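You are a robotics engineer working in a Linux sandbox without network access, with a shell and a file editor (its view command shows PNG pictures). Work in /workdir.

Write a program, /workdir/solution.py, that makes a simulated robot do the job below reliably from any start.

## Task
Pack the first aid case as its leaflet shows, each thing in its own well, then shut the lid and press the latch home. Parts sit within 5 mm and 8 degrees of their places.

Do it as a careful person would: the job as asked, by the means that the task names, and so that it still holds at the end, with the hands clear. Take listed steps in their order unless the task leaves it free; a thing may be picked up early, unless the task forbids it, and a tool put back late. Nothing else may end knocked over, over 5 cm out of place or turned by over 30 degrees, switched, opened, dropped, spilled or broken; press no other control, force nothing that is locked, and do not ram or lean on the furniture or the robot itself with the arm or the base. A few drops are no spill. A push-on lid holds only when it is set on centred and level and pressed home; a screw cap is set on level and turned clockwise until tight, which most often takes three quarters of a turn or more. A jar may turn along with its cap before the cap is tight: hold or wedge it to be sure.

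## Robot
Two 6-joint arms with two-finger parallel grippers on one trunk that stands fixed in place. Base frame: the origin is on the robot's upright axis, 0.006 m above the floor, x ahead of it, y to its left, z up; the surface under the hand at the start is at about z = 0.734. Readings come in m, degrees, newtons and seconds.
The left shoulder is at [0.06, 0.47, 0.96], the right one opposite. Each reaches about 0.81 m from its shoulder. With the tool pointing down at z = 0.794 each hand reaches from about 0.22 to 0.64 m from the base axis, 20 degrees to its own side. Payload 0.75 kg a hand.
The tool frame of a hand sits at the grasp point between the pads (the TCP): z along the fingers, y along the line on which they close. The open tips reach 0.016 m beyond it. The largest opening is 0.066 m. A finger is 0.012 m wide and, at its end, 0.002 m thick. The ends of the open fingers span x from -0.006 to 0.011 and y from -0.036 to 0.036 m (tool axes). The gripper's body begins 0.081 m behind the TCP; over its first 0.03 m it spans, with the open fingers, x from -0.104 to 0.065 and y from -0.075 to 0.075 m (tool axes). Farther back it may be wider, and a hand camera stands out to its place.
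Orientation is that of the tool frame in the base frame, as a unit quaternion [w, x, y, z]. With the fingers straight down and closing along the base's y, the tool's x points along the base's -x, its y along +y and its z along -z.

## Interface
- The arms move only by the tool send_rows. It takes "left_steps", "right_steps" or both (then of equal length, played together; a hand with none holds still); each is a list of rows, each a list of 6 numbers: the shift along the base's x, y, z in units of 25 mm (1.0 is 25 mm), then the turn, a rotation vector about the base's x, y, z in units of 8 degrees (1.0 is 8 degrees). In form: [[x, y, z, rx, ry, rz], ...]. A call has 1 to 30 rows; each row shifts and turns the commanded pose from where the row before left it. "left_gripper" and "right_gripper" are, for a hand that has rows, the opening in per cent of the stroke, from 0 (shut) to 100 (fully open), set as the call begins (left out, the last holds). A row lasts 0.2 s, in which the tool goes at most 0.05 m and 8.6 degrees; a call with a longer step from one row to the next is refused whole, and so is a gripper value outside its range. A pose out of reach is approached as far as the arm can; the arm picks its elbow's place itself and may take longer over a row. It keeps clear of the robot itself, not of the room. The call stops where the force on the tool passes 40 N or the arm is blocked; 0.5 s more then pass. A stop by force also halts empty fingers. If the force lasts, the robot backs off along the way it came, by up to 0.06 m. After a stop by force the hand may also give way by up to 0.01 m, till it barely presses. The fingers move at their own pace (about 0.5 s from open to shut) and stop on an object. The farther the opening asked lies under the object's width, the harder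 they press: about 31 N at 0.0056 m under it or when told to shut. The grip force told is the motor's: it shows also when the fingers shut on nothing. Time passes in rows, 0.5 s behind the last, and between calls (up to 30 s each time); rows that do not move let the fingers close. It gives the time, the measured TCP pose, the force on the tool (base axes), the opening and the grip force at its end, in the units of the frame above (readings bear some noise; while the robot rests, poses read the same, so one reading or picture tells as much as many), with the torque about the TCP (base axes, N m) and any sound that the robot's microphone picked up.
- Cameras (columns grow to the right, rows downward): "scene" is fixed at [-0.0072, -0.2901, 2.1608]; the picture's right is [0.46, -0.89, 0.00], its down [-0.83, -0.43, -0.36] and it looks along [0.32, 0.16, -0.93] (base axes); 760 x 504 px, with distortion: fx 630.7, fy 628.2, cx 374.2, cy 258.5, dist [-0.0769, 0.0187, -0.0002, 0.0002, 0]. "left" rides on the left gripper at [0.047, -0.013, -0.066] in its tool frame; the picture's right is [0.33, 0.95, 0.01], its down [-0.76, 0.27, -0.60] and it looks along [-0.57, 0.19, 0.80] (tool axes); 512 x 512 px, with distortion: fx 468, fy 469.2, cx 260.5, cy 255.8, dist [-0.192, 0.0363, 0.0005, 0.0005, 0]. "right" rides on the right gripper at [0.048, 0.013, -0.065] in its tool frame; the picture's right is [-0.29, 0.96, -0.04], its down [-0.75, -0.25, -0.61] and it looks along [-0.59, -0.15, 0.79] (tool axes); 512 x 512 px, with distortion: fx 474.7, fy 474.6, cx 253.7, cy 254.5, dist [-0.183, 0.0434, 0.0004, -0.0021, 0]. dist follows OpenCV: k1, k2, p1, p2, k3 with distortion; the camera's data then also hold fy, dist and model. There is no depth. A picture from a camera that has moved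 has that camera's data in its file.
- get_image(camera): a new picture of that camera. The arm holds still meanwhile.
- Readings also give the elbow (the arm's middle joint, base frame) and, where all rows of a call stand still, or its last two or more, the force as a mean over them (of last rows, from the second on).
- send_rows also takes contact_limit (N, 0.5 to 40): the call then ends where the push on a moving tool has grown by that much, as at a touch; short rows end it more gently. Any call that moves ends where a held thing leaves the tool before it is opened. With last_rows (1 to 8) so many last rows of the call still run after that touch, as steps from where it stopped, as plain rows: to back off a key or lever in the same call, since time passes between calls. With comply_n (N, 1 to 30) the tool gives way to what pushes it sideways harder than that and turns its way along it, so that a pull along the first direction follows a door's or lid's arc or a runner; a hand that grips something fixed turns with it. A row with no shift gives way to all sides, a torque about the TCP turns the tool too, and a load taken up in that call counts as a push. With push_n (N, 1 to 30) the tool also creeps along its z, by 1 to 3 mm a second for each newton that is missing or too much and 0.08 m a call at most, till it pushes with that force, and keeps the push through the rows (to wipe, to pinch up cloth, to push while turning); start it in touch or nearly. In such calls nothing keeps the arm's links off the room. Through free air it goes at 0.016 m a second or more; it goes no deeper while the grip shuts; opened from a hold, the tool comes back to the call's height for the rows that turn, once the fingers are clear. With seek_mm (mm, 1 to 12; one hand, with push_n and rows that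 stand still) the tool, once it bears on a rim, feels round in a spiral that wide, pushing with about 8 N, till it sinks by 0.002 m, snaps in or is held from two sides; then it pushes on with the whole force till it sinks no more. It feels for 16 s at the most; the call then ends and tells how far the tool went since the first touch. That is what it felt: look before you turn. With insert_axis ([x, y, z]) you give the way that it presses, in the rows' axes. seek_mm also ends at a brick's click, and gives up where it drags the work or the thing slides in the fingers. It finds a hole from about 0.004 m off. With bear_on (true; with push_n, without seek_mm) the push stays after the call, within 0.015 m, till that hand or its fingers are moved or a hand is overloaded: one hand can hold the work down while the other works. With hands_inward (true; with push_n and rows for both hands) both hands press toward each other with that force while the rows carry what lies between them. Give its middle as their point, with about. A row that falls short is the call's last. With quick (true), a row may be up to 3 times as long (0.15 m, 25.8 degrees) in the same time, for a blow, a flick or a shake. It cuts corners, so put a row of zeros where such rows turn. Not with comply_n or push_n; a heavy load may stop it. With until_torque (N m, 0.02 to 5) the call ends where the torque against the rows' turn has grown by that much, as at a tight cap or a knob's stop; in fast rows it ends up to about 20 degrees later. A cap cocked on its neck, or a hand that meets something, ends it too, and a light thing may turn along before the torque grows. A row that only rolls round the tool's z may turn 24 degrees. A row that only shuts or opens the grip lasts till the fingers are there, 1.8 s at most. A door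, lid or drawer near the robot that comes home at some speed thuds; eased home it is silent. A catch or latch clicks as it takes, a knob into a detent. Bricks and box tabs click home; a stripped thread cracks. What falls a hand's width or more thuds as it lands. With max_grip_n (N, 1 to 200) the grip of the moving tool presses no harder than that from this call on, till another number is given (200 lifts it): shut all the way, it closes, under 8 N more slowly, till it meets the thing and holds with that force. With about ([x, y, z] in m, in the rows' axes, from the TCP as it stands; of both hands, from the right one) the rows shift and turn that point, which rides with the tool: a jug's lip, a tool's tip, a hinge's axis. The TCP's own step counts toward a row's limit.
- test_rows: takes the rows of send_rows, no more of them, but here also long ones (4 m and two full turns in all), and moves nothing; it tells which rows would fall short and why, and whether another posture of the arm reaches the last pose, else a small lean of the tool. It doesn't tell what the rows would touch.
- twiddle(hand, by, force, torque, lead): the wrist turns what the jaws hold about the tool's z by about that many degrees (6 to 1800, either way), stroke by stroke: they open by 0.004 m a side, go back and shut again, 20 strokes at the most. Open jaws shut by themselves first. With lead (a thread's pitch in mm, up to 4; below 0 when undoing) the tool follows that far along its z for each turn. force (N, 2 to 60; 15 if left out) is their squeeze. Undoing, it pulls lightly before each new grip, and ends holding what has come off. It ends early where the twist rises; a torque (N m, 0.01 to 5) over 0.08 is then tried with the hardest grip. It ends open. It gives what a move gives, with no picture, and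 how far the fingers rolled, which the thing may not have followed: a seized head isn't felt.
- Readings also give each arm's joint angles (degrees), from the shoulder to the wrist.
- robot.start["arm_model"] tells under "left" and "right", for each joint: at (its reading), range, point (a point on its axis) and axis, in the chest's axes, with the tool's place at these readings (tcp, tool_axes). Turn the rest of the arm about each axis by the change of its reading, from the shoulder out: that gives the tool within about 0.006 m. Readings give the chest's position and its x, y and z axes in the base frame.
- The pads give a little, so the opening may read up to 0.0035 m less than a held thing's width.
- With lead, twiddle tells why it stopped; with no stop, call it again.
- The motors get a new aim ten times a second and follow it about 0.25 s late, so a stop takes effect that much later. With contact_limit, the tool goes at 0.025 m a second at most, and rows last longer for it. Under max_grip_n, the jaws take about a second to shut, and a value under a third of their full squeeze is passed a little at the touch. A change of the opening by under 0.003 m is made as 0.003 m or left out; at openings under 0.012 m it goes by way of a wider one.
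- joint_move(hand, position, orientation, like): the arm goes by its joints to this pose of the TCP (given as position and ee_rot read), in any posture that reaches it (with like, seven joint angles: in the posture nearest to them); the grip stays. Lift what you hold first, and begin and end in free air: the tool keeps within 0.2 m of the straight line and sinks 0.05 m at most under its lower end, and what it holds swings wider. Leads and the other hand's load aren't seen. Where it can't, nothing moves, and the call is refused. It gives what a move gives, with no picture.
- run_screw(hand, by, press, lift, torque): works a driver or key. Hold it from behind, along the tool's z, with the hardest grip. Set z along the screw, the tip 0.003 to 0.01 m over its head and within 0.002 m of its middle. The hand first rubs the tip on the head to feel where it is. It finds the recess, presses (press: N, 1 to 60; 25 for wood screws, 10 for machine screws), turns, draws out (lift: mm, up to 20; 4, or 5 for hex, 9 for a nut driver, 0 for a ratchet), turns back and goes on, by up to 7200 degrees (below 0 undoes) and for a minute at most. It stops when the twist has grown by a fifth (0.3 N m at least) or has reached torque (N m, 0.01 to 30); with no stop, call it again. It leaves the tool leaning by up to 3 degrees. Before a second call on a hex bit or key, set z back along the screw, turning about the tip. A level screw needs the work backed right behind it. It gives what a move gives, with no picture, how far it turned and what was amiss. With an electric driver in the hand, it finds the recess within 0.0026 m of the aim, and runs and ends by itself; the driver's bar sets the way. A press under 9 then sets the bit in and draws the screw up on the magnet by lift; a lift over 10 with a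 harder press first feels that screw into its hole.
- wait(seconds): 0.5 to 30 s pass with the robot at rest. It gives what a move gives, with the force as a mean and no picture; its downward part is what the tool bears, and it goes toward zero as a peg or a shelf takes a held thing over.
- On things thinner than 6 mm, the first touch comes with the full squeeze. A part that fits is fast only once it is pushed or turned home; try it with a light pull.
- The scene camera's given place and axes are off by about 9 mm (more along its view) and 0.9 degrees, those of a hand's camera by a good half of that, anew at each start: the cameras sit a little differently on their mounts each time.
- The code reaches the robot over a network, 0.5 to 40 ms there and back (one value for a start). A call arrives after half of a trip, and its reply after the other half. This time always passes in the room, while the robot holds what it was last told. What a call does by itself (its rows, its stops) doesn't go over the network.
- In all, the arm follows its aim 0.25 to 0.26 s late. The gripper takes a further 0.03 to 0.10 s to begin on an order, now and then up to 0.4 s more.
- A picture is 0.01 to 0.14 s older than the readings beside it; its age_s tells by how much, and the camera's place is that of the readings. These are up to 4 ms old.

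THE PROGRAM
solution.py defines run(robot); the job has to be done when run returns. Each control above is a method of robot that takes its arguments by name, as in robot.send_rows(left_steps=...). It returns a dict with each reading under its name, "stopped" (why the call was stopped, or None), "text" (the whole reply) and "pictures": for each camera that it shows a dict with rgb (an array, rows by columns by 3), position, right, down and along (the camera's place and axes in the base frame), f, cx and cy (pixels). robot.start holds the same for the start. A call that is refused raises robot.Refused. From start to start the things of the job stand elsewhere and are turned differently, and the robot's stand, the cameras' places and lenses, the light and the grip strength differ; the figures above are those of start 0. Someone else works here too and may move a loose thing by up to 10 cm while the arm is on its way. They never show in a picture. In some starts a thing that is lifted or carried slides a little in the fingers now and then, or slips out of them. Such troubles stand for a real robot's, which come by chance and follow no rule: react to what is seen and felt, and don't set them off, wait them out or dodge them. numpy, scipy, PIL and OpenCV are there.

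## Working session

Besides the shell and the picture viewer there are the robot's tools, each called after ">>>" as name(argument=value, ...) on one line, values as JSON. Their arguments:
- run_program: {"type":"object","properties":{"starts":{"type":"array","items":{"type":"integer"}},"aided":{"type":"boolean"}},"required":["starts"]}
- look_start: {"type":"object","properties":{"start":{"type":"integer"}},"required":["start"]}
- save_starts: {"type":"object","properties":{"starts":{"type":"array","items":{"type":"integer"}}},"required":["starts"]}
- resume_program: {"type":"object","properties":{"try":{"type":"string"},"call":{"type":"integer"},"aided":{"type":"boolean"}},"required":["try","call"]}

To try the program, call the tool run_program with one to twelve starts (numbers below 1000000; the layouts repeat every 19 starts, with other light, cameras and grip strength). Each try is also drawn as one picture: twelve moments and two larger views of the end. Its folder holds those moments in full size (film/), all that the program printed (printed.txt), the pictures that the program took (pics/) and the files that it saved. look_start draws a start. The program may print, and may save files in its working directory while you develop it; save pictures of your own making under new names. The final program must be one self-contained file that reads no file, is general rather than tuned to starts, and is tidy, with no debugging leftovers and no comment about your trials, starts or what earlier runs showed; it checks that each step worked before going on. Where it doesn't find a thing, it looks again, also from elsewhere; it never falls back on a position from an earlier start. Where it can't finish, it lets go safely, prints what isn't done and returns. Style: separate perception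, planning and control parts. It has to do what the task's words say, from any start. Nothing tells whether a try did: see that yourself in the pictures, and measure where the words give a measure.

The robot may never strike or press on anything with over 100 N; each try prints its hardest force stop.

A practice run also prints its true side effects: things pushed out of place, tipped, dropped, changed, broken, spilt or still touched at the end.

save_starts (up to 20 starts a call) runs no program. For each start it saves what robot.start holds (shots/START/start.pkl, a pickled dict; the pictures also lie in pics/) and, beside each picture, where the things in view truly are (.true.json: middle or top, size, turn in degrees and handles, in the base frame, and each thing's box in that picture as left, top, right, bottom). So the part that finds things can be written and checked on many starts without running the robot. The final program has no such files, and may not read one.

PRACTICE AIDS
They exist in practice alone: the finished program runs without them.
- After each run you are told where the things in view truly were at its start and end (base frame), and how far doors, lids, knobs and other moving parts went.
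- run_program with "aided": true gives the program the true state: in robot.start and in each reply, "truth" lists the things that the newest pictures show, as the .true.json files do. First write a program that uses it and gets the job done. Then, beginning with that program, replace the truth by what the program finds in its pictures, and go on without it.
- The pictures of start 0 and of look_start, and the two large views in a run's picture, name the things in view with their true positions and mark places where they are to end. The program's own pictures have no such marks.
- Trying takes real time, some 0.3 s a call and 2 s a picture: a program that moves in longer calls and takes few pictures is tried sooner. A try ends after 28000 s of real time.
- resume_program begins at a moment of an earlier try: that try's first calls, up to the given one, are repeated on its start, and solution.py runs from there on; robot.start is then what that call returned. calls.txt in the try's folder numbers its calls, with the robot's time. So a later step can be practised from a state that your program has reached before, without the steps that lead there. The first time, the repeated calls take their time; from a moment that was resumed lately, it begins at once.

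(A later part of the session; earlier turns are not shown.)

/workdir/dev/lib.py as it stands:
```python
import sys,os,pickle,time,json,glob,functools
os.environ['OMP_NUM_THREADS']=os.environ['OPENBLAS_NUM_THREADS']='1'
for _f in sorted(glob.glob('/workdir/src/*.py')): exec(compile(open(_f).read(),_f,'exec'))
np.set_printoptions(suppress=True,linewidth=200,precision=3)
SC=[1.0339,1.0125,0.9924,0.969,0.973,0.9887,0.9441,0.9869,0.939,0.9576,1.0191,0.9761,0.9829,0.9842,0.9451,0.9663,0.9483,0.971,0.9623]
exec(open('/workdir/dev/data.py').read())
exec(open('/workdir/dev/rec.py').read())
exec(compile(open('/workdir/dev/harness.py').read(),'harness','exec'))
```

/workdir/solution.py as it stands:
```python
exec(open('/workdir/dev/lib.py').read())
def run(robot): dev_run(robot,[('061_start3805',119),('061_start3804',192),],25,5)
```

```bash
cd /workdir && cat src/60_control.py src/70_job.py
```

```text
# ==================================================================================================
# Control
# ==================================================================================================

FRICTION = np.array([0.15, 0.48, 0.3, 0.14, 0.17, 0.18]) * DEG  # how far an unloaded joint trails
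DRAG = np.array([0, 0.066, 0.015, 0.03, 0.06, 0]) * DEG  # how much farther for each N m of weight
SAG = np.array([0.33, 0.145, 0.08, 0.56, 0.27, 0]) * DEG  # how far it yields for each N m


class Setback(Exception):
    """A step did not go as planned; the job takes stock and tries again."""

    def __init__(self, reason, gravity=1):
        super().__init__(reason)
        self.gravity = gravity


def lost(thing):
    thing.astray = True
    return Setback(f"the {thing.kind.name} is not where it should be")


class Arm:
    """Moves one arm along joint paths, leading it by what its weight and friction will take."""

    def __init__(self, robot, world, hand, arms):
        self.robot, self.world, self.hand, self.arms = robot, world, hand, arms
        self.reply = robot.start
        self.gripped = None  # the width at which the jaws shut
        self.restart(np.zeros(6), 0.3)

    def _command(self, q, lead, torques):
        weight = weight_torques(self.hand, q)
        return tool_pose(self.hand, q + SAG * (torques - weight) + (FRICTION + DRAG * np.abs(weight)) * lead)

    def restart(self, lead, unborne=0.0):
        """Reckon anew, from where the arm stands, which pose the robot is aiming at."""
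        q, self.lead, self.learning = self.world.stances[self.hand].q, lead, 1.0
        self.command = self._command(q, lead, unborne * weight_torques(self.hand, q))

    def _send(self, poses, **options):
        poses = np.concatenate([[self.command], poses])
        moves = np.diff(poses[:, :3, 3], axis=0) / 0.025
        turns = to_step(poses[1:] @ inverse(poses[:-1]))[:, 3:] / (8 * DEG)
        rows = np.c_[moves, turns].tolist()
        for first in range(0, len(rows), 30):
            self.reply = self.robot.send_rows(**{f"{self.hand}_steps": rows[first:first + 30]}, **options)
            for hand in HANDS:
                self.world.move(hand, read_joints(self.reply, hand), self.reply[f"{hand}_width"])
            if self.reply["stopped"]:
                for arm in self.arms.values():
                    arm.restart(np.zeros(6), 0.3)
                raise Setback(self.reply["stopped"])
            if "out of reach" in self.reply["text"]:
                raise self._halt("a pose is out of reach")
        self.command = poses[-1]

    def _halt(self, reason):
        self.restart(self.lead)
        return Setback(reason)

    def follow(self, legs, pace=0.04, learning=0.2, push=0 * Z, **options):
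        """Go along legs (arrays of true joint angles), easing in and out of each.

        With `learning`, that share of the miss at the end is made up for in all later moves.
        """
        rows, here = [], self.world.stances[self.hand].q
        state = self.world.state
        for leg in legs:
            way = np.vstack([here, leg - self.world.zero(self.hand) - state[DRIFT[self.hand]]])
            sense = np.clip((way[1:] - here) / (0.2 * DEG) + self.world.stances[self.hand].sense, -1, 1)
            way[1:] += sense * state[PLAY[self.hand]]
            rows += self._rows(way, pace, push_torques(self.hand, way[-1], push))
            here = way[-1]
        self._send(self._limit([self.command] + rows), **options)
        miss = read_tool(self.reply, self.hand)[:3, 3] - tool_pose(self.hand, here)[:3, 3]
        if not learning:
            return
        if np.linalg.norm(miss) > 0.04:
            raise self._halt("the arm has not followed")
        if np.linalg.norm(miss) > 0.008 and self.learning < 0.4:
            self.learning = 0.6
        else:
            error = to_step(inverse(tool_pose(self.hand, here)) @ read_tool(self.reply, self.hand)) * [0, 0, 0, 1, 1, 1]
            gain, self.learning = max(learning, self.learning), self.learning / (1 + self.learning)
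            self.command = shift(*gain * miss) @ self.command @ to_pose(gain * error)

    def _rows(self, way, pace, torques):
        tools = tool_pose(self.hand, way)
        turning = np.linalg.norm(to_step(inverse(tools[:-1]) @ tools[1:])[:, 3:], axis=1)
        marks = np.r_[0, np.cumsum(np.maximum(travel(way[1:], way[:-1]) / pace, turning / (7 * DEG)) + 1e-6)]
        count = int(marks[-1]) + 3
        speed = np.minimum(np.minimum(np.arange(1, count + 1) / 2, np.arange(count, 0, -1) / 3), 1)
        at = np.r_[0, np.cumsum(speed)] / speed.sum() * marks[-1]
        q = np.stack([np.interp(at, marks, column) for column in way.T], 1)
        leads = []
        for change in np.diff(q, axis=0):
            self.lead = np.clip(0.5 * self.lead + change * count / (0.08 * DEG), -1, 1)
            leads.append(self.lead)
        return list(self._command(q, np.array(leads[:1] + leads), torques))

    @staticmethod
    def _limit(poses):
        """The poses after the first, with more put in wherever a row would be too long."""
        result = []
        for a, b in zip(poses, poses[1:]):
            step = to_step(inverse(a) @ b)
            count = 1 + int(max(np.linalg.norm(step[:3]) / 0.049, np.linalg.norm(step[3:]) / (8.4 * DEG)))
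            result += list(a @ to_pose(np.arange(1, count + 1)[:, None] / count * step))
        return result

    def bear(self, way, force, give):
        """Press ever harder one way: up to that force, till something clicks or till it gives too far.

        The hand rocks a little on its fingertips, so that the elbow's friction doesn't add to the force read.
        """
        hand, tips = self.hand, self.world.tool(self.hand) @ shift(*TIP)
        outward = unit(link_frames(hand, self.world.joints(hand))[4, :3, 3] - SHOULDER[hand])
        step = np.r_[0.15 * MM * way @ tips[:3, :3], 0.2 * DEG * (outward @ way) * np.cross(Z, outward @ tips[:3, :3])]
        for push in np.arange(force, 3, -3)[::-1]:
            gone = (self.world.tool(hand) @ shift(*TIP) - tips)[:3, 3] @ way
            if self.heard("click") or gone > give or np.linalg.norm(self.reply[f"{hand}_force"]) > 35:
                break
            self.follow([solve_joints(hand, tips @ to_pose(push * step) @ shift(*-TIP))[None]], learning=0.0, push=push * way)

    def heard(self, sound):
        return sound in self.reply["text"]

    def grip(self, opening, squeeze=None):
        options = {f"{self.hand}_gripper": float(np.clip(100 * opening / STROKE, 0, 100))}
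        if squeeze:
            options["max_grip_n"] = squeeze
        self.gripped = STROKE if squeeze else None
        self._send([self.command], **options)
        self.gripped = self.world.stances[self.hand].opening if squeeze else None
        return self.world.stances[self.hand].opening

    def holds(self):
        return self.gripped is not None and self.world.stances[self.hand].opening > max(self.gripped - 10 * MM, MM)

    def presses(self):
        return self.reply[f"{self.hand}_gripper_force"] > 0.7



PARKED = np.array([14, -20, 85, 0, 110, 0]) * DEG
ON_TABLE, ASKEW, TUMBLED = doubt(4, 4, 0.4, 0.3, 0.3, 6), doubt(4, 4, 5, 5, 5, 5), doubt(5, 5, 5, 10, 10, 10)
IN_GRIP, CANTED, SLIPPED = doubt(1.5, 0.6, 1.5, 2, 3, 2), doubt(2, 1, 2, 3, 5, 3), doubt(5, 0.5, 5, 1.5, 8, 1.5)


class Hands:
    """Moves the two arms about and looks at things with them."""

    def __init__(self, robot, world, motion, eyes):
        self.world, self.motion, self.eyes = world, motion, eyes
        self.arms = {}
        for hand in HANDS:
            self.arms[hand] = Arm(robot, world, hand, self.arms)

    def grip(self, hand, opening, squeeze=None):
        return self.arms[hand].grip(opening, squeeze)

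    def slide(self, hand, tool, pace=0.02, **options):
        self.arms[hand].follow([self.motion.line(hand, self.world.tool(hand), tool)], pace, **options)

    def settle(self, hand, tool, within):
        """Go to a pose and correct what the joints' friction leaves over."""
        side, overshot = np.zeros(3), False
        for attempt in range(5):
            miss = self.world.tool(hand)[:3, 3] - tool[:3, 3]
            if np.linalg.norm(miss * [1, 1, 0.4]) < within:
                break
            if miss @ side > 8 * MM or (attempt and np.linalg.norm(miss[:2]) > 8 * MM):
                raise Setback("something is in the hand's way")
            overshot = overshot or miss @ side < -3.5 * MM
            side = Z if overshot else unit(miss)
            if overshot:  # it would swing to and fro, so from now on it comes from above
                self.slide(hand, shift(z=max(miss[2], 7 * MM)) @ tool, 0.01, learning=0.0)
            self.slide(hand, tool, 0.01, learning=0.9 if overshot else 0.6)

    def go(self, hand, q):
        route = self.motion.route(hand, q)
        if route is None:
            raise Setback("no free way for the arm")
        self.arms[hand].follow([via[None] for via in route])

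    def way_out(self, hand, tool, without=(), least=0.03, grazes=(1,)):
        body, obstacles = Body.now(self.world, hand), Obstacles.around(self.world, without)
        for graze in grazes:
            if (pose := self.motion.way_out(body, obstacles, tool, least, graze * MM)) is not None:
                return pose
        raise Setback("no room for the hand")

    def back_off(self, hand, tool, without=()):
        return shift(*self.motion.back_off(Body.now(self.world, hand), Obstacles.around(self.world, without), tool))

    def withdraw(self, hand, without=()):
        self.slide(hand, self.way_out(hand, self.world.tool(hand), without, 0.02, (1, 3, 8, 20, 100)), 0.012)

    def park(self, hand):
        if travel(self.world.joints(hand), PARKED * MIRROR[hand]) > 0.05:
            self.go(hand, PARKED * MIRROR[hand])

    def rise(self, hand, height=0.16):
        """Go straight up as far as there is room, to pass over whatever may stand near, and park."""
        world = self.world
        tools = shift(z=np.arange(0, world.table + height - world.tool(hand)[2, 3], 0.01)) @ world.tool(hand)
        q = solve_joints(hand, tools)
        gap = Obstacles.around(world, arm=other_hand(hand)).clearance(Body.now(world, hand), q)
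        clear = (gap >= np.minimum(gap[:1], 0.01)) & np.isfinite(self.motion.strain(hand, q)) & (travel(q, q[:1]) < 0.35)
        if clear[:3].sum() == 3:
            self.slide(hand, tools[np.logical_and.accumulate(clear)][-1])
        self.park(hand)

    def look_at(self, hand, points, distance, least=0.0, **preferences):
        """A view of the points from a good place, or None if the hand can get to none."""
        if not self.world.load(hand) and self.world.stances[hand].opening < STROKE - 4 * MM:
            self.grip(hand, STROKE)
        for q, share in self.motion.viewpoints(hand, points, distance, **preferences)[:5]:
            if share > least and self.motion.route(hand, q):
                self.go(hand, q)
                return self.eyes.take(hand)
        return None

    def look_with_either(self, hand, points, distance, **preferences):
        """A view by this hand or, failing that, by the other."""
        for seer in (hand, other_hand(hand)):
            self.park(other_hand(seer))
            if view := self.look_at(seer, points, distance, **preferences):
                return view
        return None


class Survey:
    """Finds out where everything is, and how the arms err."""

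    def __init__(self, world, hands, eyes, finder):
        self.world, self.hands, self.eyes, self.finder = world, hands, eyes, finder

    def take_stock(self):
        """Find whatever has not been found yet or has gone astray."""
        world = self.world
        views = [] if world.leaflet else self.begin()
        for thing in [thing for thing in world.things if thing.astray]:
            for hand in HANDS:
                self.hands.rise(hand)
            (self.find_case_again if thing.kind is CASE else self.find_again)(thing)
        self.search(views)
        world.unknown = 0.0

    def begin(self):
        """Find the case, the table and the leaflet; gives the views taken on the way."""
        world, views = self.world, []
        world.things = []
        for hand in HANDS:
            self.hands.rise(hand, 0.42)
        area = np.mgrid[0.27:0.8:0.035, -0.78:0.6:0.035, 0:1].reshape(3, -1).T + (world.table + 0.015) * Z
        for y, hand in itertools.product((0, -0.2, 0.2, -0.4, 0.4), HANDS):
            self.hands.park(other_hand(hand))
            patch = area[np.linalg.norm(area[:, :2] - area[:, :2].mean(0) - (0, y), axis=1) < 0.25]
            if view := self.hands.look_at(hand, patch, 0.45, effort=0.05):
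                views.append(view)
                if self.finder.things([CASE], [view], doubt(10, 10, 0.3, 0.1, 0.1, 5)):
                    break
        else:
            raise Setback("the case is nowhere to be seen", 10)
        world.loosen(world.first(CASE), doubt(40, 40, 0, 0, 0, 6))
        self.eyes.confirm(view, world.first(CASE))
        for hand in (view.hand, other_hand(view.hand)):
            views += self.calibrate(hand)
        list(self.sweep(area, views, 0.45, 8))
        self.finder.desk(views)
        self.finder.leaflet(views)
        world.unknown = 0.125
        return views

    def calibrate(self, hand):
        """Look at the case with the wrist turned in many ways."""
        case, views, good = self.world.first(CASE), [], 0
        for roll in (0, 70, 140, -70, -140, -30, 30, 100, -100):
            near = np.array([45, 0, 70, 0, 90, roll]) * DEG * MIRROR[hand]
            view = self.hands.look_at(hand, self.world.points(case), 0.38, near=near, effort=1.0)
            if view:
                views.append(view)
                good += bool(self.eyes.confirm(view, case))
            if good == 5:
                break
        self.hands.park(hand)
        return views

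    def sweep(self, area, views, distance, most):
        """Adds views, and yields them, till nearly all free points of the area are seen twice."""
        world = self.world
        if world.first(CASE):
            local = carry(scaled(inverse(world.within(CASE, np.eye(4))), 1), area)
            area = area[(block_distance(local - CASE_BULK.middle, CASE_BULK.blocks[0, 3:]) > 0.01) | (local[:, 2] > 0.04)]
        seen = sum((self.eyes.in_sight(view, area) for view in views), np.zeros(len(area)))
        for _ in range(most):
            wanted = np.vstack([area[seen < 2], area[seen < 1]])
            if len(wanted) < 0.03 * len(area) + 1:
                break
            left = wanted[:, 1] > -0.03
            hand = HANDS[int(left.mean() < 0.5)]
            self.hands.park(other_hand(hand))
            view = self.hands.look_at(hand, wanted[left == (hand == "left")], distance, effort=0.05)
            if view:
                views.append(view)
                seen += self.eyes.in_sight(view, area)
                yield view

    def search(self, views):
< truncated lines 312-435 >
...orld, hands, hand, thing = self.world, self.hands, move.hand, move.thing
        hands.park(other_hand(hand))
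        planned = world.pose(thing)
        world.loosen(thing, doubt(2, 2, 0, 0, 0, 2))
        view = hands.look_at(hand, world.points(thing), 0.13 + 1.5 * thing.kind.shape.reach,
                             near=solve_joints(hand, planned @ move.grip), effort=1.0, slant=(0, 60))
        if view and self.review(view, thing) is False:
            raise lost(thing)
        obstacles = Obstacles.around(world, [thing, *move.nudged] if move.width > 0.01 else [])
        plays = np.array([12] if move.nudged else [24, 18, 12]) * MM
        plays = plays if np.allclose(move.grip, move.held) else np.array([STROKE])
        hands.grip(hand, hands.motion.opening(hand, obstacles, world.pose(thing) @ move.grip, move.width + plays))
        back = hands.back_off(hand, world.pose(thing) @ move.grip, move.nudged)
        hands.go(hand, solve_joints(hand, hands.way_out(hand, back @ world.pose(thing) @ move.grip, move.nudged, 0.02)))
        hands.slide(hand, back @ world.pose(thing) @ move.grip, 0.012, learning=0.7)
        if self.review(self.eyes.take(hand), thing) is False:
            raise lost(thing)
        tool = world.pose(thing) @ move.grip
        tips = [carry(tool, finger_points(side, world.stances[hand].opening, [16])) for side in (-1, 1)]
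        hands.settle(hand, shift(z=max(world.table + 3 * MM - np.array(tips)[..., 2].min(), 0)) @ tool, within)
        self.widths[hand] = move.width

    def seize(self, move, squeeze):
        self.straddle(move)
        kind = move.thing.kind
        width = self.hands.grip(move.hand, move.width - kind.pinch, squeeze)
        self.widths[move.hand] = max(width, move.width)
        if not max(move.width - (27 if kind.soft else 20) * MM, MM) < width < move.width + 8 * MM:
            raise Setback(f"the grip on the {kind.name} failed")

    def centre(self, move, thing):
        """Pinch a thing lightly in its well and shift it to the middle."""
        hands, hand = self.hands, move.hand
        self.straddle(move, 0.6 * MM)
        middle = self.world.pose(thing.holder) @ move.held
        hands.grip(hand, move.width - 4 * MM, thing.kind.squeeze)
        try:
            hands.settle(hand, middle, 0.9 * MM)
        finally:
            hands.grip(hand, move.width)  # any wider, and the fingers could wedge in the well
            hands.slide(hand, shift(z=8 * MM) @ middle, 0.006, learning=0.0)
        hands.grip(hand, STROKE)
        hands.withdraw(hand)
        self.world.put(thing, self.world.seat_pose(move.goal), doubt(*move.goal.play), thing.holder)
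        self.verify(move)

    def pick(self, move):
        world, hand, thing = self.world, move.hand, move.thing
        self.seize(move, thing.kind.squeeze)
        slip = to_step(inverse(world.tool(hand)) @ world.pose(thing) @ move.held) * [1, 0, 1, 0, 1, 0]
        world.put(thing, world.tool(hand) @ to_pose(slip) @ inverse(move.held), IN_GRIP * (1 + thing.kind.soft), hand)
        thing.seat = None

    def slide_case(self, move):
        world, hands, hand, case = self.world, self.hands, move.hand, move.thing
        self.seize(move, 15.0 if move.width > WEDGED else CASE.squeeze)  # a hard grip aslant would tip it
        grip, before = inverse(world.pose(case)) @ world.tool(hand), world.pose(case)
        try:
            hands.slide(hand, shift(z=-MM) @ move.goal @ shift(z=(before - move.goal)[2, 3]) @ grip, 0.008, learning=0.0)
        finally:
            hands.grip(hand, move.width + PICK_PLAY)
            step = to_step(inverse(before) @ world.tool(hand) @ inverse(grip)) * [1, 1, 0, 0, 0, 1]
            world.put(case, before @ to_pose(step), doubt(7, 7, 0.3, 0.1, 0.1, 7))
        hands.slide(hand, hands.back_off(hand, world.tool(hand)) @ world.tool(hand), 0.012)
        hands.withdraw(hand)

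    def canted(self, view, thing):
        """Whether a view suggests that a held thing has turned in the jaws; if so, its pose is doubted."""
        suspect = not thing.kind.soft and self.eyes.has_moved(view, thing, CANTED)
        self.world.loosen(thing, suspect * CANTED)
        return suspect

    def inspect_load(self, hand):
        """Measure with the hand's own camera how the held thing sits in the fingers."""
        world, arm, thing = self.world, self.hands.arms[hand], self.world.load(hand)
        view = self.eyes.take(hand)
        world.loosen(thing, doubt(0.7, 0.2, 0.7, 0.4, 1.5, 0.4))
        canted = self.canted(view, thing)
        if seen := self.review(view, thing):
            world.loosen(thing, (canted or thing.kind is TRAY) * CANTED / 2)
        else:
            world.loosen(thing, SLIPPED)
            if seen := self.eyes.confirm(view, thing):
                world.loosen(thing, SLIPPED)
        if not seen and thing.kind.dented:  # pinched too lightly for the jaws to tell whether it is still there
            arm.grip(0.0, thing.kind.squeeze)
            if arm.holds():
                world.squeezed.add(thing.kind)
        if not arm.holds() or not (seen or arm.presses()):
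            world.put(thing, world.pose(thing), ON_TABLE)
            raise lost(thing)

    def witness(self, hand, seat, enough):
        """Let the other hand look at the held thing from the side, till its foot's place is known well enough."""
        world, thing, holder = self.world, self.world.load(hand), self.world.first(seat.holder)
        foot = np.r_[inverse(world.pose(thing))[:3, 2] * -seat.kind.rests[seat.rest][2, 3], 1]
        world.loosen(thing, thing.kind.soft * doubt(1, 1, 1, 2, 2, 1))
        for _ in range(1 + 2 * thing.kind.soft):
            spread = world.uncertainty(
                lambda state: (inverse(world.pose(holder, state)) @ world.pose(thing, state) @ foot)[:, :2])
            sizes, axes = np.linalg.eigh(spread)
            if np.sqrt(sizes[1]) < enough:
                break
            points = np.vstack([world.points(thing, most=50), world.points(world.first(CASE), most=15)])
            arc = np.arange(0, 181, 30)[:, None] * DEG
            blind = points.mean(0) + np.cos(arc) * (world.pose(holder)[:3, :2] @ axes[:, 1]) + np.sin(arc) * Z
            view = self.hands.look_at(other_hand(hand), points, 0.22, 0.1, slant=(25, 80), rises=(-0.05, 0.0, 0.05),
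                                      effort=0.05, unlike=blind)
            if view:
                self.canted(view, thing)
                if self.review(view, thing) is False:
                    world.loosen(thing, 2 * IN_GRIP)
                    self.eyes.confirm(view, thing)

    def measure_load(self, hand, seat, enough):
        """Tells how far the held thing turns out to have shifted in the fingers."""
        thing = self.world.load(hand)
        before = self.world.in_hand(thing)
        self.inspect_load(hand)
        if seat:
            self.witness(hand, seat, enough)
        return offset(thing.kind, before, self.world.in_hand(thing))

    def place(self, move):
        world, hands, hand, thing, goal = self.world, self.hands, move.hand, move.thing, move.goal
        seat = goal if isinstance(goal, Seat) else None

        def holder():
            return world.holder_pose(seat) if seat else shift(z=world.table)

        def aim(lift):
            return shift(z=lift) @ holder() @ target @ inverse(world.in_hand(thing))

        hands.withdraw(hand, move.nudged)
        self.inspect_load(hand)
        for attempt in range(5):
            pose = self.planner.placing(thing, move.width, goal)
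            if pose is None:
                raise Setback(f"the {thing.kind.name} sits badly in the fingers")
            target, lift = inverse(holder()) @ pose, 0.012
            if seat:
                bottom = world.points(thing, world.seat_pose(seat))[:, 2].min()
                lift = max(bottom + seat.depth * MM * world.scale - world.points(thing, pose)[:, 2].min() + 0.006, 0.0)
            hands.park(other_hand(hand))
            hands.go(hand, solve_joints(hand, hands.way_out(hand, aim(lift), least=0.02)))
            if self.measure_load(hand, seat, 2.5 * MM) > 3 * MM and attempt < 2:
                continue
            hands.park(other_hand(hand))
            entry = world.tool(hand)[:3, 3] - aim(lift)[:3, 3]
            for part in (0.8, 0.3, 0.0)[int(np.linalg.norm(entry) < 0.05):]:
                hands.slide(hand, shift(*part * entry * [part, part, 1]) @ aim(lift), 0.012, learning=0.7)
            if seat:
                self.measure_load(hand, seat, (0.45 + 0.2 * seat.play[0]) * MM)
            if hands.motion.reaches(hand, np.array([aim(lift), aim(0.0)])):
                hands.settle(hand, aim(lift), (0.8 if seat else 5) * MM)
                if self.lower(hand, aim, lift, holder()[:3, 0] * (seat.sidestep * MM if seat else 0)):
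                    break
                hands.slide(hand, aim(lift), 0.01)
            hands.park(other_hand(hand))
            hands.withdraw(hand)
        else:
            raise Setback(f"the {thing.kind.name} won't go in")
        self.let_go(move, seat)

    def lower(self, hand, aim, lift, sidestep):
        """Lower the held thing by stages; tells whether it went all the way."""
        height = (lift - 0.02 + 2 * np.linalg.norm(sidestep)) * (lift > 0.028)
        self.hands.slide(hand, aim(height), 0.006, learning=0.0)
        self.inspect_load(hand)
        if self.world.tool(hand)[2, 3] - aim(height)[2, 3] > max(0.4 * (lift - height), 5 * MM):
            return False
        if sidestep.any():
            self.hands.slide(hand, shift(*sidestep) @ aim(height), 0.006, learning=0.0)
        if height:
            self.hands.slide(hand, shift(*sidestep / 2) @ aim(0.0), 0.008, learning=0.0)
        return not height or self.world.tool(hand)[2, 3] - aim(0.0)[2, 3] < 7 * MM

    def let_go(self, move, seat):
        world, hands, hand, thing = self.world, self.hands, move.hand, move.thing
        pose = world.pose(thing)
        obstacles, openings = Obstacles.around(world), move.width + thing.kind.release + np.array([11, 7, 3, 0]) * MM
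        opening = hands.grip(hand, hands.motion.opening(hand, obstacles, world.tool(hand), openings))
        ideal = (world.seat_pose(seat) if seat else move.goal) @ thing.kind.symmetry
        ideal = ideal[np.argmin(np.linalg.norm(ideal - pose, axis=(1, 2)))]
        world.put(thing, ideal, doubt(2.5, 2.5, 2.5, 3, 3, 3) if seat else ON_TABLE, seat and world.first(seat.holder))
        if opening < move.width + 3 * MM:
            hands.slide(hand, shift(z=0.01) @ world.tool(hand), 0.006, learning=0.0)
            hands.grip(hand, hands.motion.opening(hand, obstacles, world.tool(hand), openings + 4 * MM))
        hands.park(other_hand(hand))
        hands.slide(hand, hands.back_off(hand, world.tool(hand)) @ world.tool(hand), 0.012)
        hands.withdraw(hand)

    def verify(self, move):
        thing = move.thing
        for _ in range(2):
            view = self.hands.look_with_either(move.hand, self.world.points(thing), 0.15 + 1.5 * thing.kind.shape.reach)
            if view and self.review(view, thing):
                return
        raise lost(thing)

    def verify_seat(self, hand, thing, seat):
        """Weigh, in one view or more, whether the thing sits in its seat or askew."""
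        world, views = self.world, []
        ideal, thing.seat = scaled(seat.pose, world.scale), None
        for _ in range(3):
            view = self.hands.look_with_either(hand, world.points(thing), 0.14 + 1.5 * thing.kind.shape.reach, slant=(10, 45),
                                               unlike=[world.camera(view)[:3, 3] for view in views])
            if not view:
                break
            views.append(view)
            related = self.review(view, thing.holder) or len(views) > 1
            seated, _ = self.eyes.suppose(views, thing, ideal, doubt(*seat.play))
            free, pose = self.eyes.suppose(views, thing, ideal, ASKEW)
            rival = self.eyes.best_fit(views, thing, shift(z=7 * MM) @ ideal, ASKEW)
            allowance = 0.8 if seat.takes(pose, ideal) or len(views) > 1 else 1
            if related and seated > max(seat.proof, allowance * free, 0.72 * rival[0]):
                world.put(thing, world.seat_pose(seat), doubt(*seat.play), thing.holder)
                self.eyes.confirm(view, thing)
                thing.seat = seat
                return
        if not views:
            raise lost(thing)
        free, pose = rival if rival[0] > 1.15 * free else (free, pose)
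        close = seat.takes(pose, ideal)
        if free < (0.8 * seat.proof if close else 0.35):
            raise lost(thing)
        world.put(thing, world.holder_pose(seat) @ pose, doubt(1, 1, 1, 1, 1, 1), thing.holder)
        if not close:
            raise Setback(f"the {thing.kind.name} sits askew")
        thing.seat = seat

    def free(self, hand):
        """After a setback: put down what the hand holds, and bring it out into the open."""
        world, hands, thing = self.world, self.hands, self.world.load(hand)
        width = self.widths[hand]
        if thing:
            self.inspect_load(hand)
            for rests in (thing.kind.rests[:1], thing.kind.rests):
                spots = self.planner.spots(thing, Obstacles.around(world), rests)
                goal = self.planner.placing(thing, width, spots) if len(spots) else None
                if goal is not None:
                    move = Move(thing, hand, None, None, width, goal, 0.0)
                    self.place(move)
                    return self.verify(move)
            raise Setback(f"there is no place to put the {thing.kind.name} down")
        astray = [thing for thing in world.things if thing.astray and thing.kind is not CASE]
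        obstacles = Obstacles.around(world, astray)
        if hands.arms[hand].gripped is not None:
            hands.grip(hand, hands.motion.opening(hand, obstacles, world.tool(hand), width + np.array([16, 12, 8]) * MM))
        if obstacles.clearance(Body.now(world, hand), world.joints(hand)[None])[0] < 0.015:
            hands.withdraw(hand, astray)

    def abandon(self, hand):
        """The last resort: lower the held thing till it touches something, and let go of it there."""
        world, hands, thing, above = self.world, self.hands, self.world.load(hand), self.world.tool(hand)
        with suppress(Setback):
            hands.slide(hand, shift(z=world.table - world.points(thing)[:, 2].min()) @ above,
                        0.005, learning=0.0, contact_limit=20)
        hands.grip(hand, self.widths[hand] + 16 * MM)
        world.put(thing, world.pose(thing), TUMBLED)
        hands.slide(hand, above)

    def carry_out(self, move):
        if move.thing.kind is CASE:
            self.slide_case(move)
        else:
            self.pick(move)
            self.place(move)
        if isinstance(move.goal, Seat):
            self.verify_seat(move.hand, move.thing, move.goal)
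        else:
            self.verify(move)
```

```bash
cd /workdir && cat src/80_close.py src/90_run.py
```

```text
class Closer:
    """Shuts the lid and presses the latch home."""

    def __init__(self, world, hands, eyes, finder, planner):
        self.world, self.hands, self.eyes, self.finder, self.planner = world, hands, eyes, finder, planner
        self.presses, self.clicked = 0, False

    def inspect(self):
        """Measure where the case stands and, if that can be seen, how far its lid and latch are open."""
        world, case, places, found = self.world, self.world.first(CASE), [], False
        world.loosen(case, doubt(5, 5, 0, 0, 0, 3))
        for attempt, distance in enumerate((0.22, 0.3, 0.3, 0.4)):
            latch = world.covers()[1][1]
            front = carry(latch, np.mgrid[-30:31:10, -9:-8, -30:1:5].reshape(3, -1).T * MM)
            hand = HANDS[(int(latch[1, 3] < 0) + attempt) % 2]
            self.hands.park(other_hand(hand))
            view = self.hands.look_at(hand, np.vstack([front, world.points(case, most=25)]), distance, slant=(20, 65),
                                      effort=0.05, unlike=[*places, *carry(latch, np.array([X, -X, Z]))])
            if view and self.eyes.confirm(view, case):
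                found = True
                if self.finder.covers(view):
                    world.ghosts = []
                    return True
            places += [world.camera(view)[:3, 3]] if view else []
        if not found:
            raise lost(case)
        return False

    def approach(self, stroke, opening):
        """Bring a hand to where its work begins; gives the rest of the stroke, corrected by a last look."""
        world, hands, hand, case = self.world, self.hands, stroke.hand, self.world.first(CASE)
        planned = inverse(world.pose(case)) @ stroke.tools
        hands.grip(hand, opening)
        hands.go(hand, solve_joints(hand, stroke.tools[0]))
        if self.eyes.confirm(self.eyes.take(hand), case) is False:
            raise lost(case)
        hands.slide(hand, world.pose(case) @ planned[1], 0.01, learning=0.7)
        return world.pose(case) @ planned[2:]

    def shut_lid(self, stroke):
        world, hand = self.world, stroke.hand
        self.hands.park(other_hand(hand))
        tools = self.approach(stroke, STROKE)
        world.ghosts, world.lid = world.covers(), 0.0
        try:
            self.hands.arms[hand].follow([solve_joints(hand, tools[:-1])], 0.012, learning=0.0)
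        finally:
            self.hands.slide(hand, world.tool(hand) @ inverse(tools[-2]) @ tools[-1], 0.006, learning=0.0)
        self.hands.withdraw(hand)

    def press_latch(self, holding, folding):
        """One hand bears on the lid, so that the case can't slide away from the other."""
        world, hands = self.world, self.hands
        holder, pusher = hands.arms[holding.hand], hands.arms[folding.hand]
        hands.park(pusher.hand)
        on_lid = self.approach(holding, 0.0)[-1]
        try:
            hands.slide(holder.hand, on_lid, 0.006, learning=0.0)
            holder.bear(-Z, min(18 + 3 * self.presses, 25), 0.012)
            pusher.follow([solve_joints(pusher.hand, self.approach(folding, 0.0))], 0.006, learning=0.0)
            world.latch, self.presses = 0.0, self.presses + 1
            on_latch, inward = world.tool(pusher.hand), world.pose(world.first(CASE))[:3, 1]
            try:
                pusher.bear(inward, 33, 0.012)
            finally:
                self.clicked |= pusher.heard("click")
                hands.slide(pusher.hand, shift(*-0.008 * inward) @ on_latch, 0.01, learning=0.0)
                hands.withdraw(pusher.hand)
        finally:
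            hands.slide(holder.hand, shift(z=0.015) @ on_lid, 0.01, learning=0.0)
        hands.withdraw(holder.hand)

    def close(self):
        """Tells whether the case is shut and latched; if not, the hands can't get at it where it stands."""
        world = self.world
        for _ in range(8):
            seen = self.inspect()
            if world.lid > 60 * DEG:
                act, strokes = self.shut_lid, [self.planner.lowering()]
            elif world.lid > 4 * DEG:
                raise Setback("something keeps the lid from shutting", 10)
            elif (self.clicked and world.latch < 15 * DEG) or (seen and self.presses > 1 and world.lid + world.latch < 2.5 * DEG):
                return True
            else:
                act, strokes = self.press_latch, self.planner.latching()
            if not all(stroke.hand for stroke in strokes) or self.planner.cost() == np.inf:
                return False
            act(*strokes)
        raise Setback("the case won't shut", 10)


PATIENCE, MOST_MOVES = 25, 70  # how many setbacks the job puts up with, and how many moves of things


class Job:
    def __init__(self, robot):
        self.world = world = World(robot.start)
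        eyes, motion = Eyes(robot, world), MotionPlanner(world)
        finder, closing = Finder(world, eyes), ClosingPlanner(world, motion)
        self.planner = PackingPlanner(world, motion)
        self.case_planner = CasePlanner(world, self.planner, closing)
        self.hands = Hands(robot, world, motion, eyes)
        self.survey = Survey(world, self.hands, eyes, finder)
        self.packer = Packer(world, self.hands, eyes, self.planner)
        self.closer = Closer(world, self.hands, eyes, finder, closing)
        self.arrangements = 2  # how often the case may still be slid before the packing begins
        self.moves_made, self.centred, self.closed = 0, False, False
        self.troubles = (Setback, robot.Refused, ArithmeticError, LookupError, ValueError)

    def carry_out(self, moves):
        for move in moves:
            if self.moves_made == MOST_MOVES:
                raise Setback("the work gets no further", PATIENCE)
            self.moves_made += 1
            self.packer.carry_out(move)

    def make_room(self, urgent):
        moves = self.case_planner.moves(urgent)
        if not moves:
            for thing in self.world.loose():  # perhaps it doesn't lie as believed
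                thing.astray = any(seat in urgent and seat.kind is thing.kind for seat in SEATS)
            raise Setback("no hand can get at the next piece of work", 4)
        self.carry_out(moves)

    def work(self):
        """Put right what a setback has left, and do the rest of the job."""
        for hand in HANDS:
            self.packer.free(hand)
        self.survey.take_stock()
        while self.arrangements:
            moves = self.case_planner.moves()
            self.carry_out(moves)
            self.arrangements = (self.arrangements - 1) * bool(moves)
        while not all(self.world.filled(seat) for seat in SEATS):
            if move := self.planner.packing_move() or self.planner.freeing_move():
                self.carry_out([move])
            else:
                self.make_room(self.planner.pairs())
        if not self.centred:
            self.centred = True
            for thing in self.world.contents(self.world.first(CASE)):
                if move := self.planner.centring_move(thing):
                    self.packer.centre(move, thing)
        while not self.closed:
            self.closed = self.closer.close()
            if not self.closed:
                self.make_room([LID])
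        for hand in HANDS:
            self.hands.park(hand)

    def give_up(self):
        """Put down what the hands hold, clear them and tell what is left."""
        for attempt, hand in itertools.product(range(4), HANDS):
            with suppress(*self.troubles):
                if attempt > 1 and self.world.load(hand):
                    self.packer.abandon(hand)
                self.packer.free(hand)
                self.hands.park(hand)
        left = [f"packing the {seat.kind.name}" for seat in SEATS if not self.world.filled(seat)]
        left += ["shutting the lid"] * bool(self.world.lid > 4 * DEG) + ["pressing the latch home"] * (not self.closed)
        print(f"Not done: {', '.join(left) or 'parking the hands'}.")


def run(robot):
    job, patience = Job(robot), PATIENCE
    while patience > 0:
        try:
            job.work()
            print("The case is packed, shut and latched.")
            return
        except job.troubles as trouble:
            patience -= trouble.gravity if isinstance(trouble, Setback) else 4
            print(f"Setback: {trouble}.")
    job.give_up()
```

```bash
cd /workdir && cat src/*.py > solution.py && cp solution.py tmp/solution_v2.py && python3 -c "import solution" && awk 'length>130' solution.py | wc -l && grep -n "open(\|np.save\|pickle" solution.py | head; python3 -m pyflakes solution.py 2>&1 | head; df -h /workdir | tail -1; free -m
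```

```text
0
python3.13: No module named pyflakes
/dev/vda        252G   14G   68G  17% /
               total        used        free      shared  buff/cache   available
Mem:            3984         396        3449          13         391        3588
Swap:              0           0           0
```

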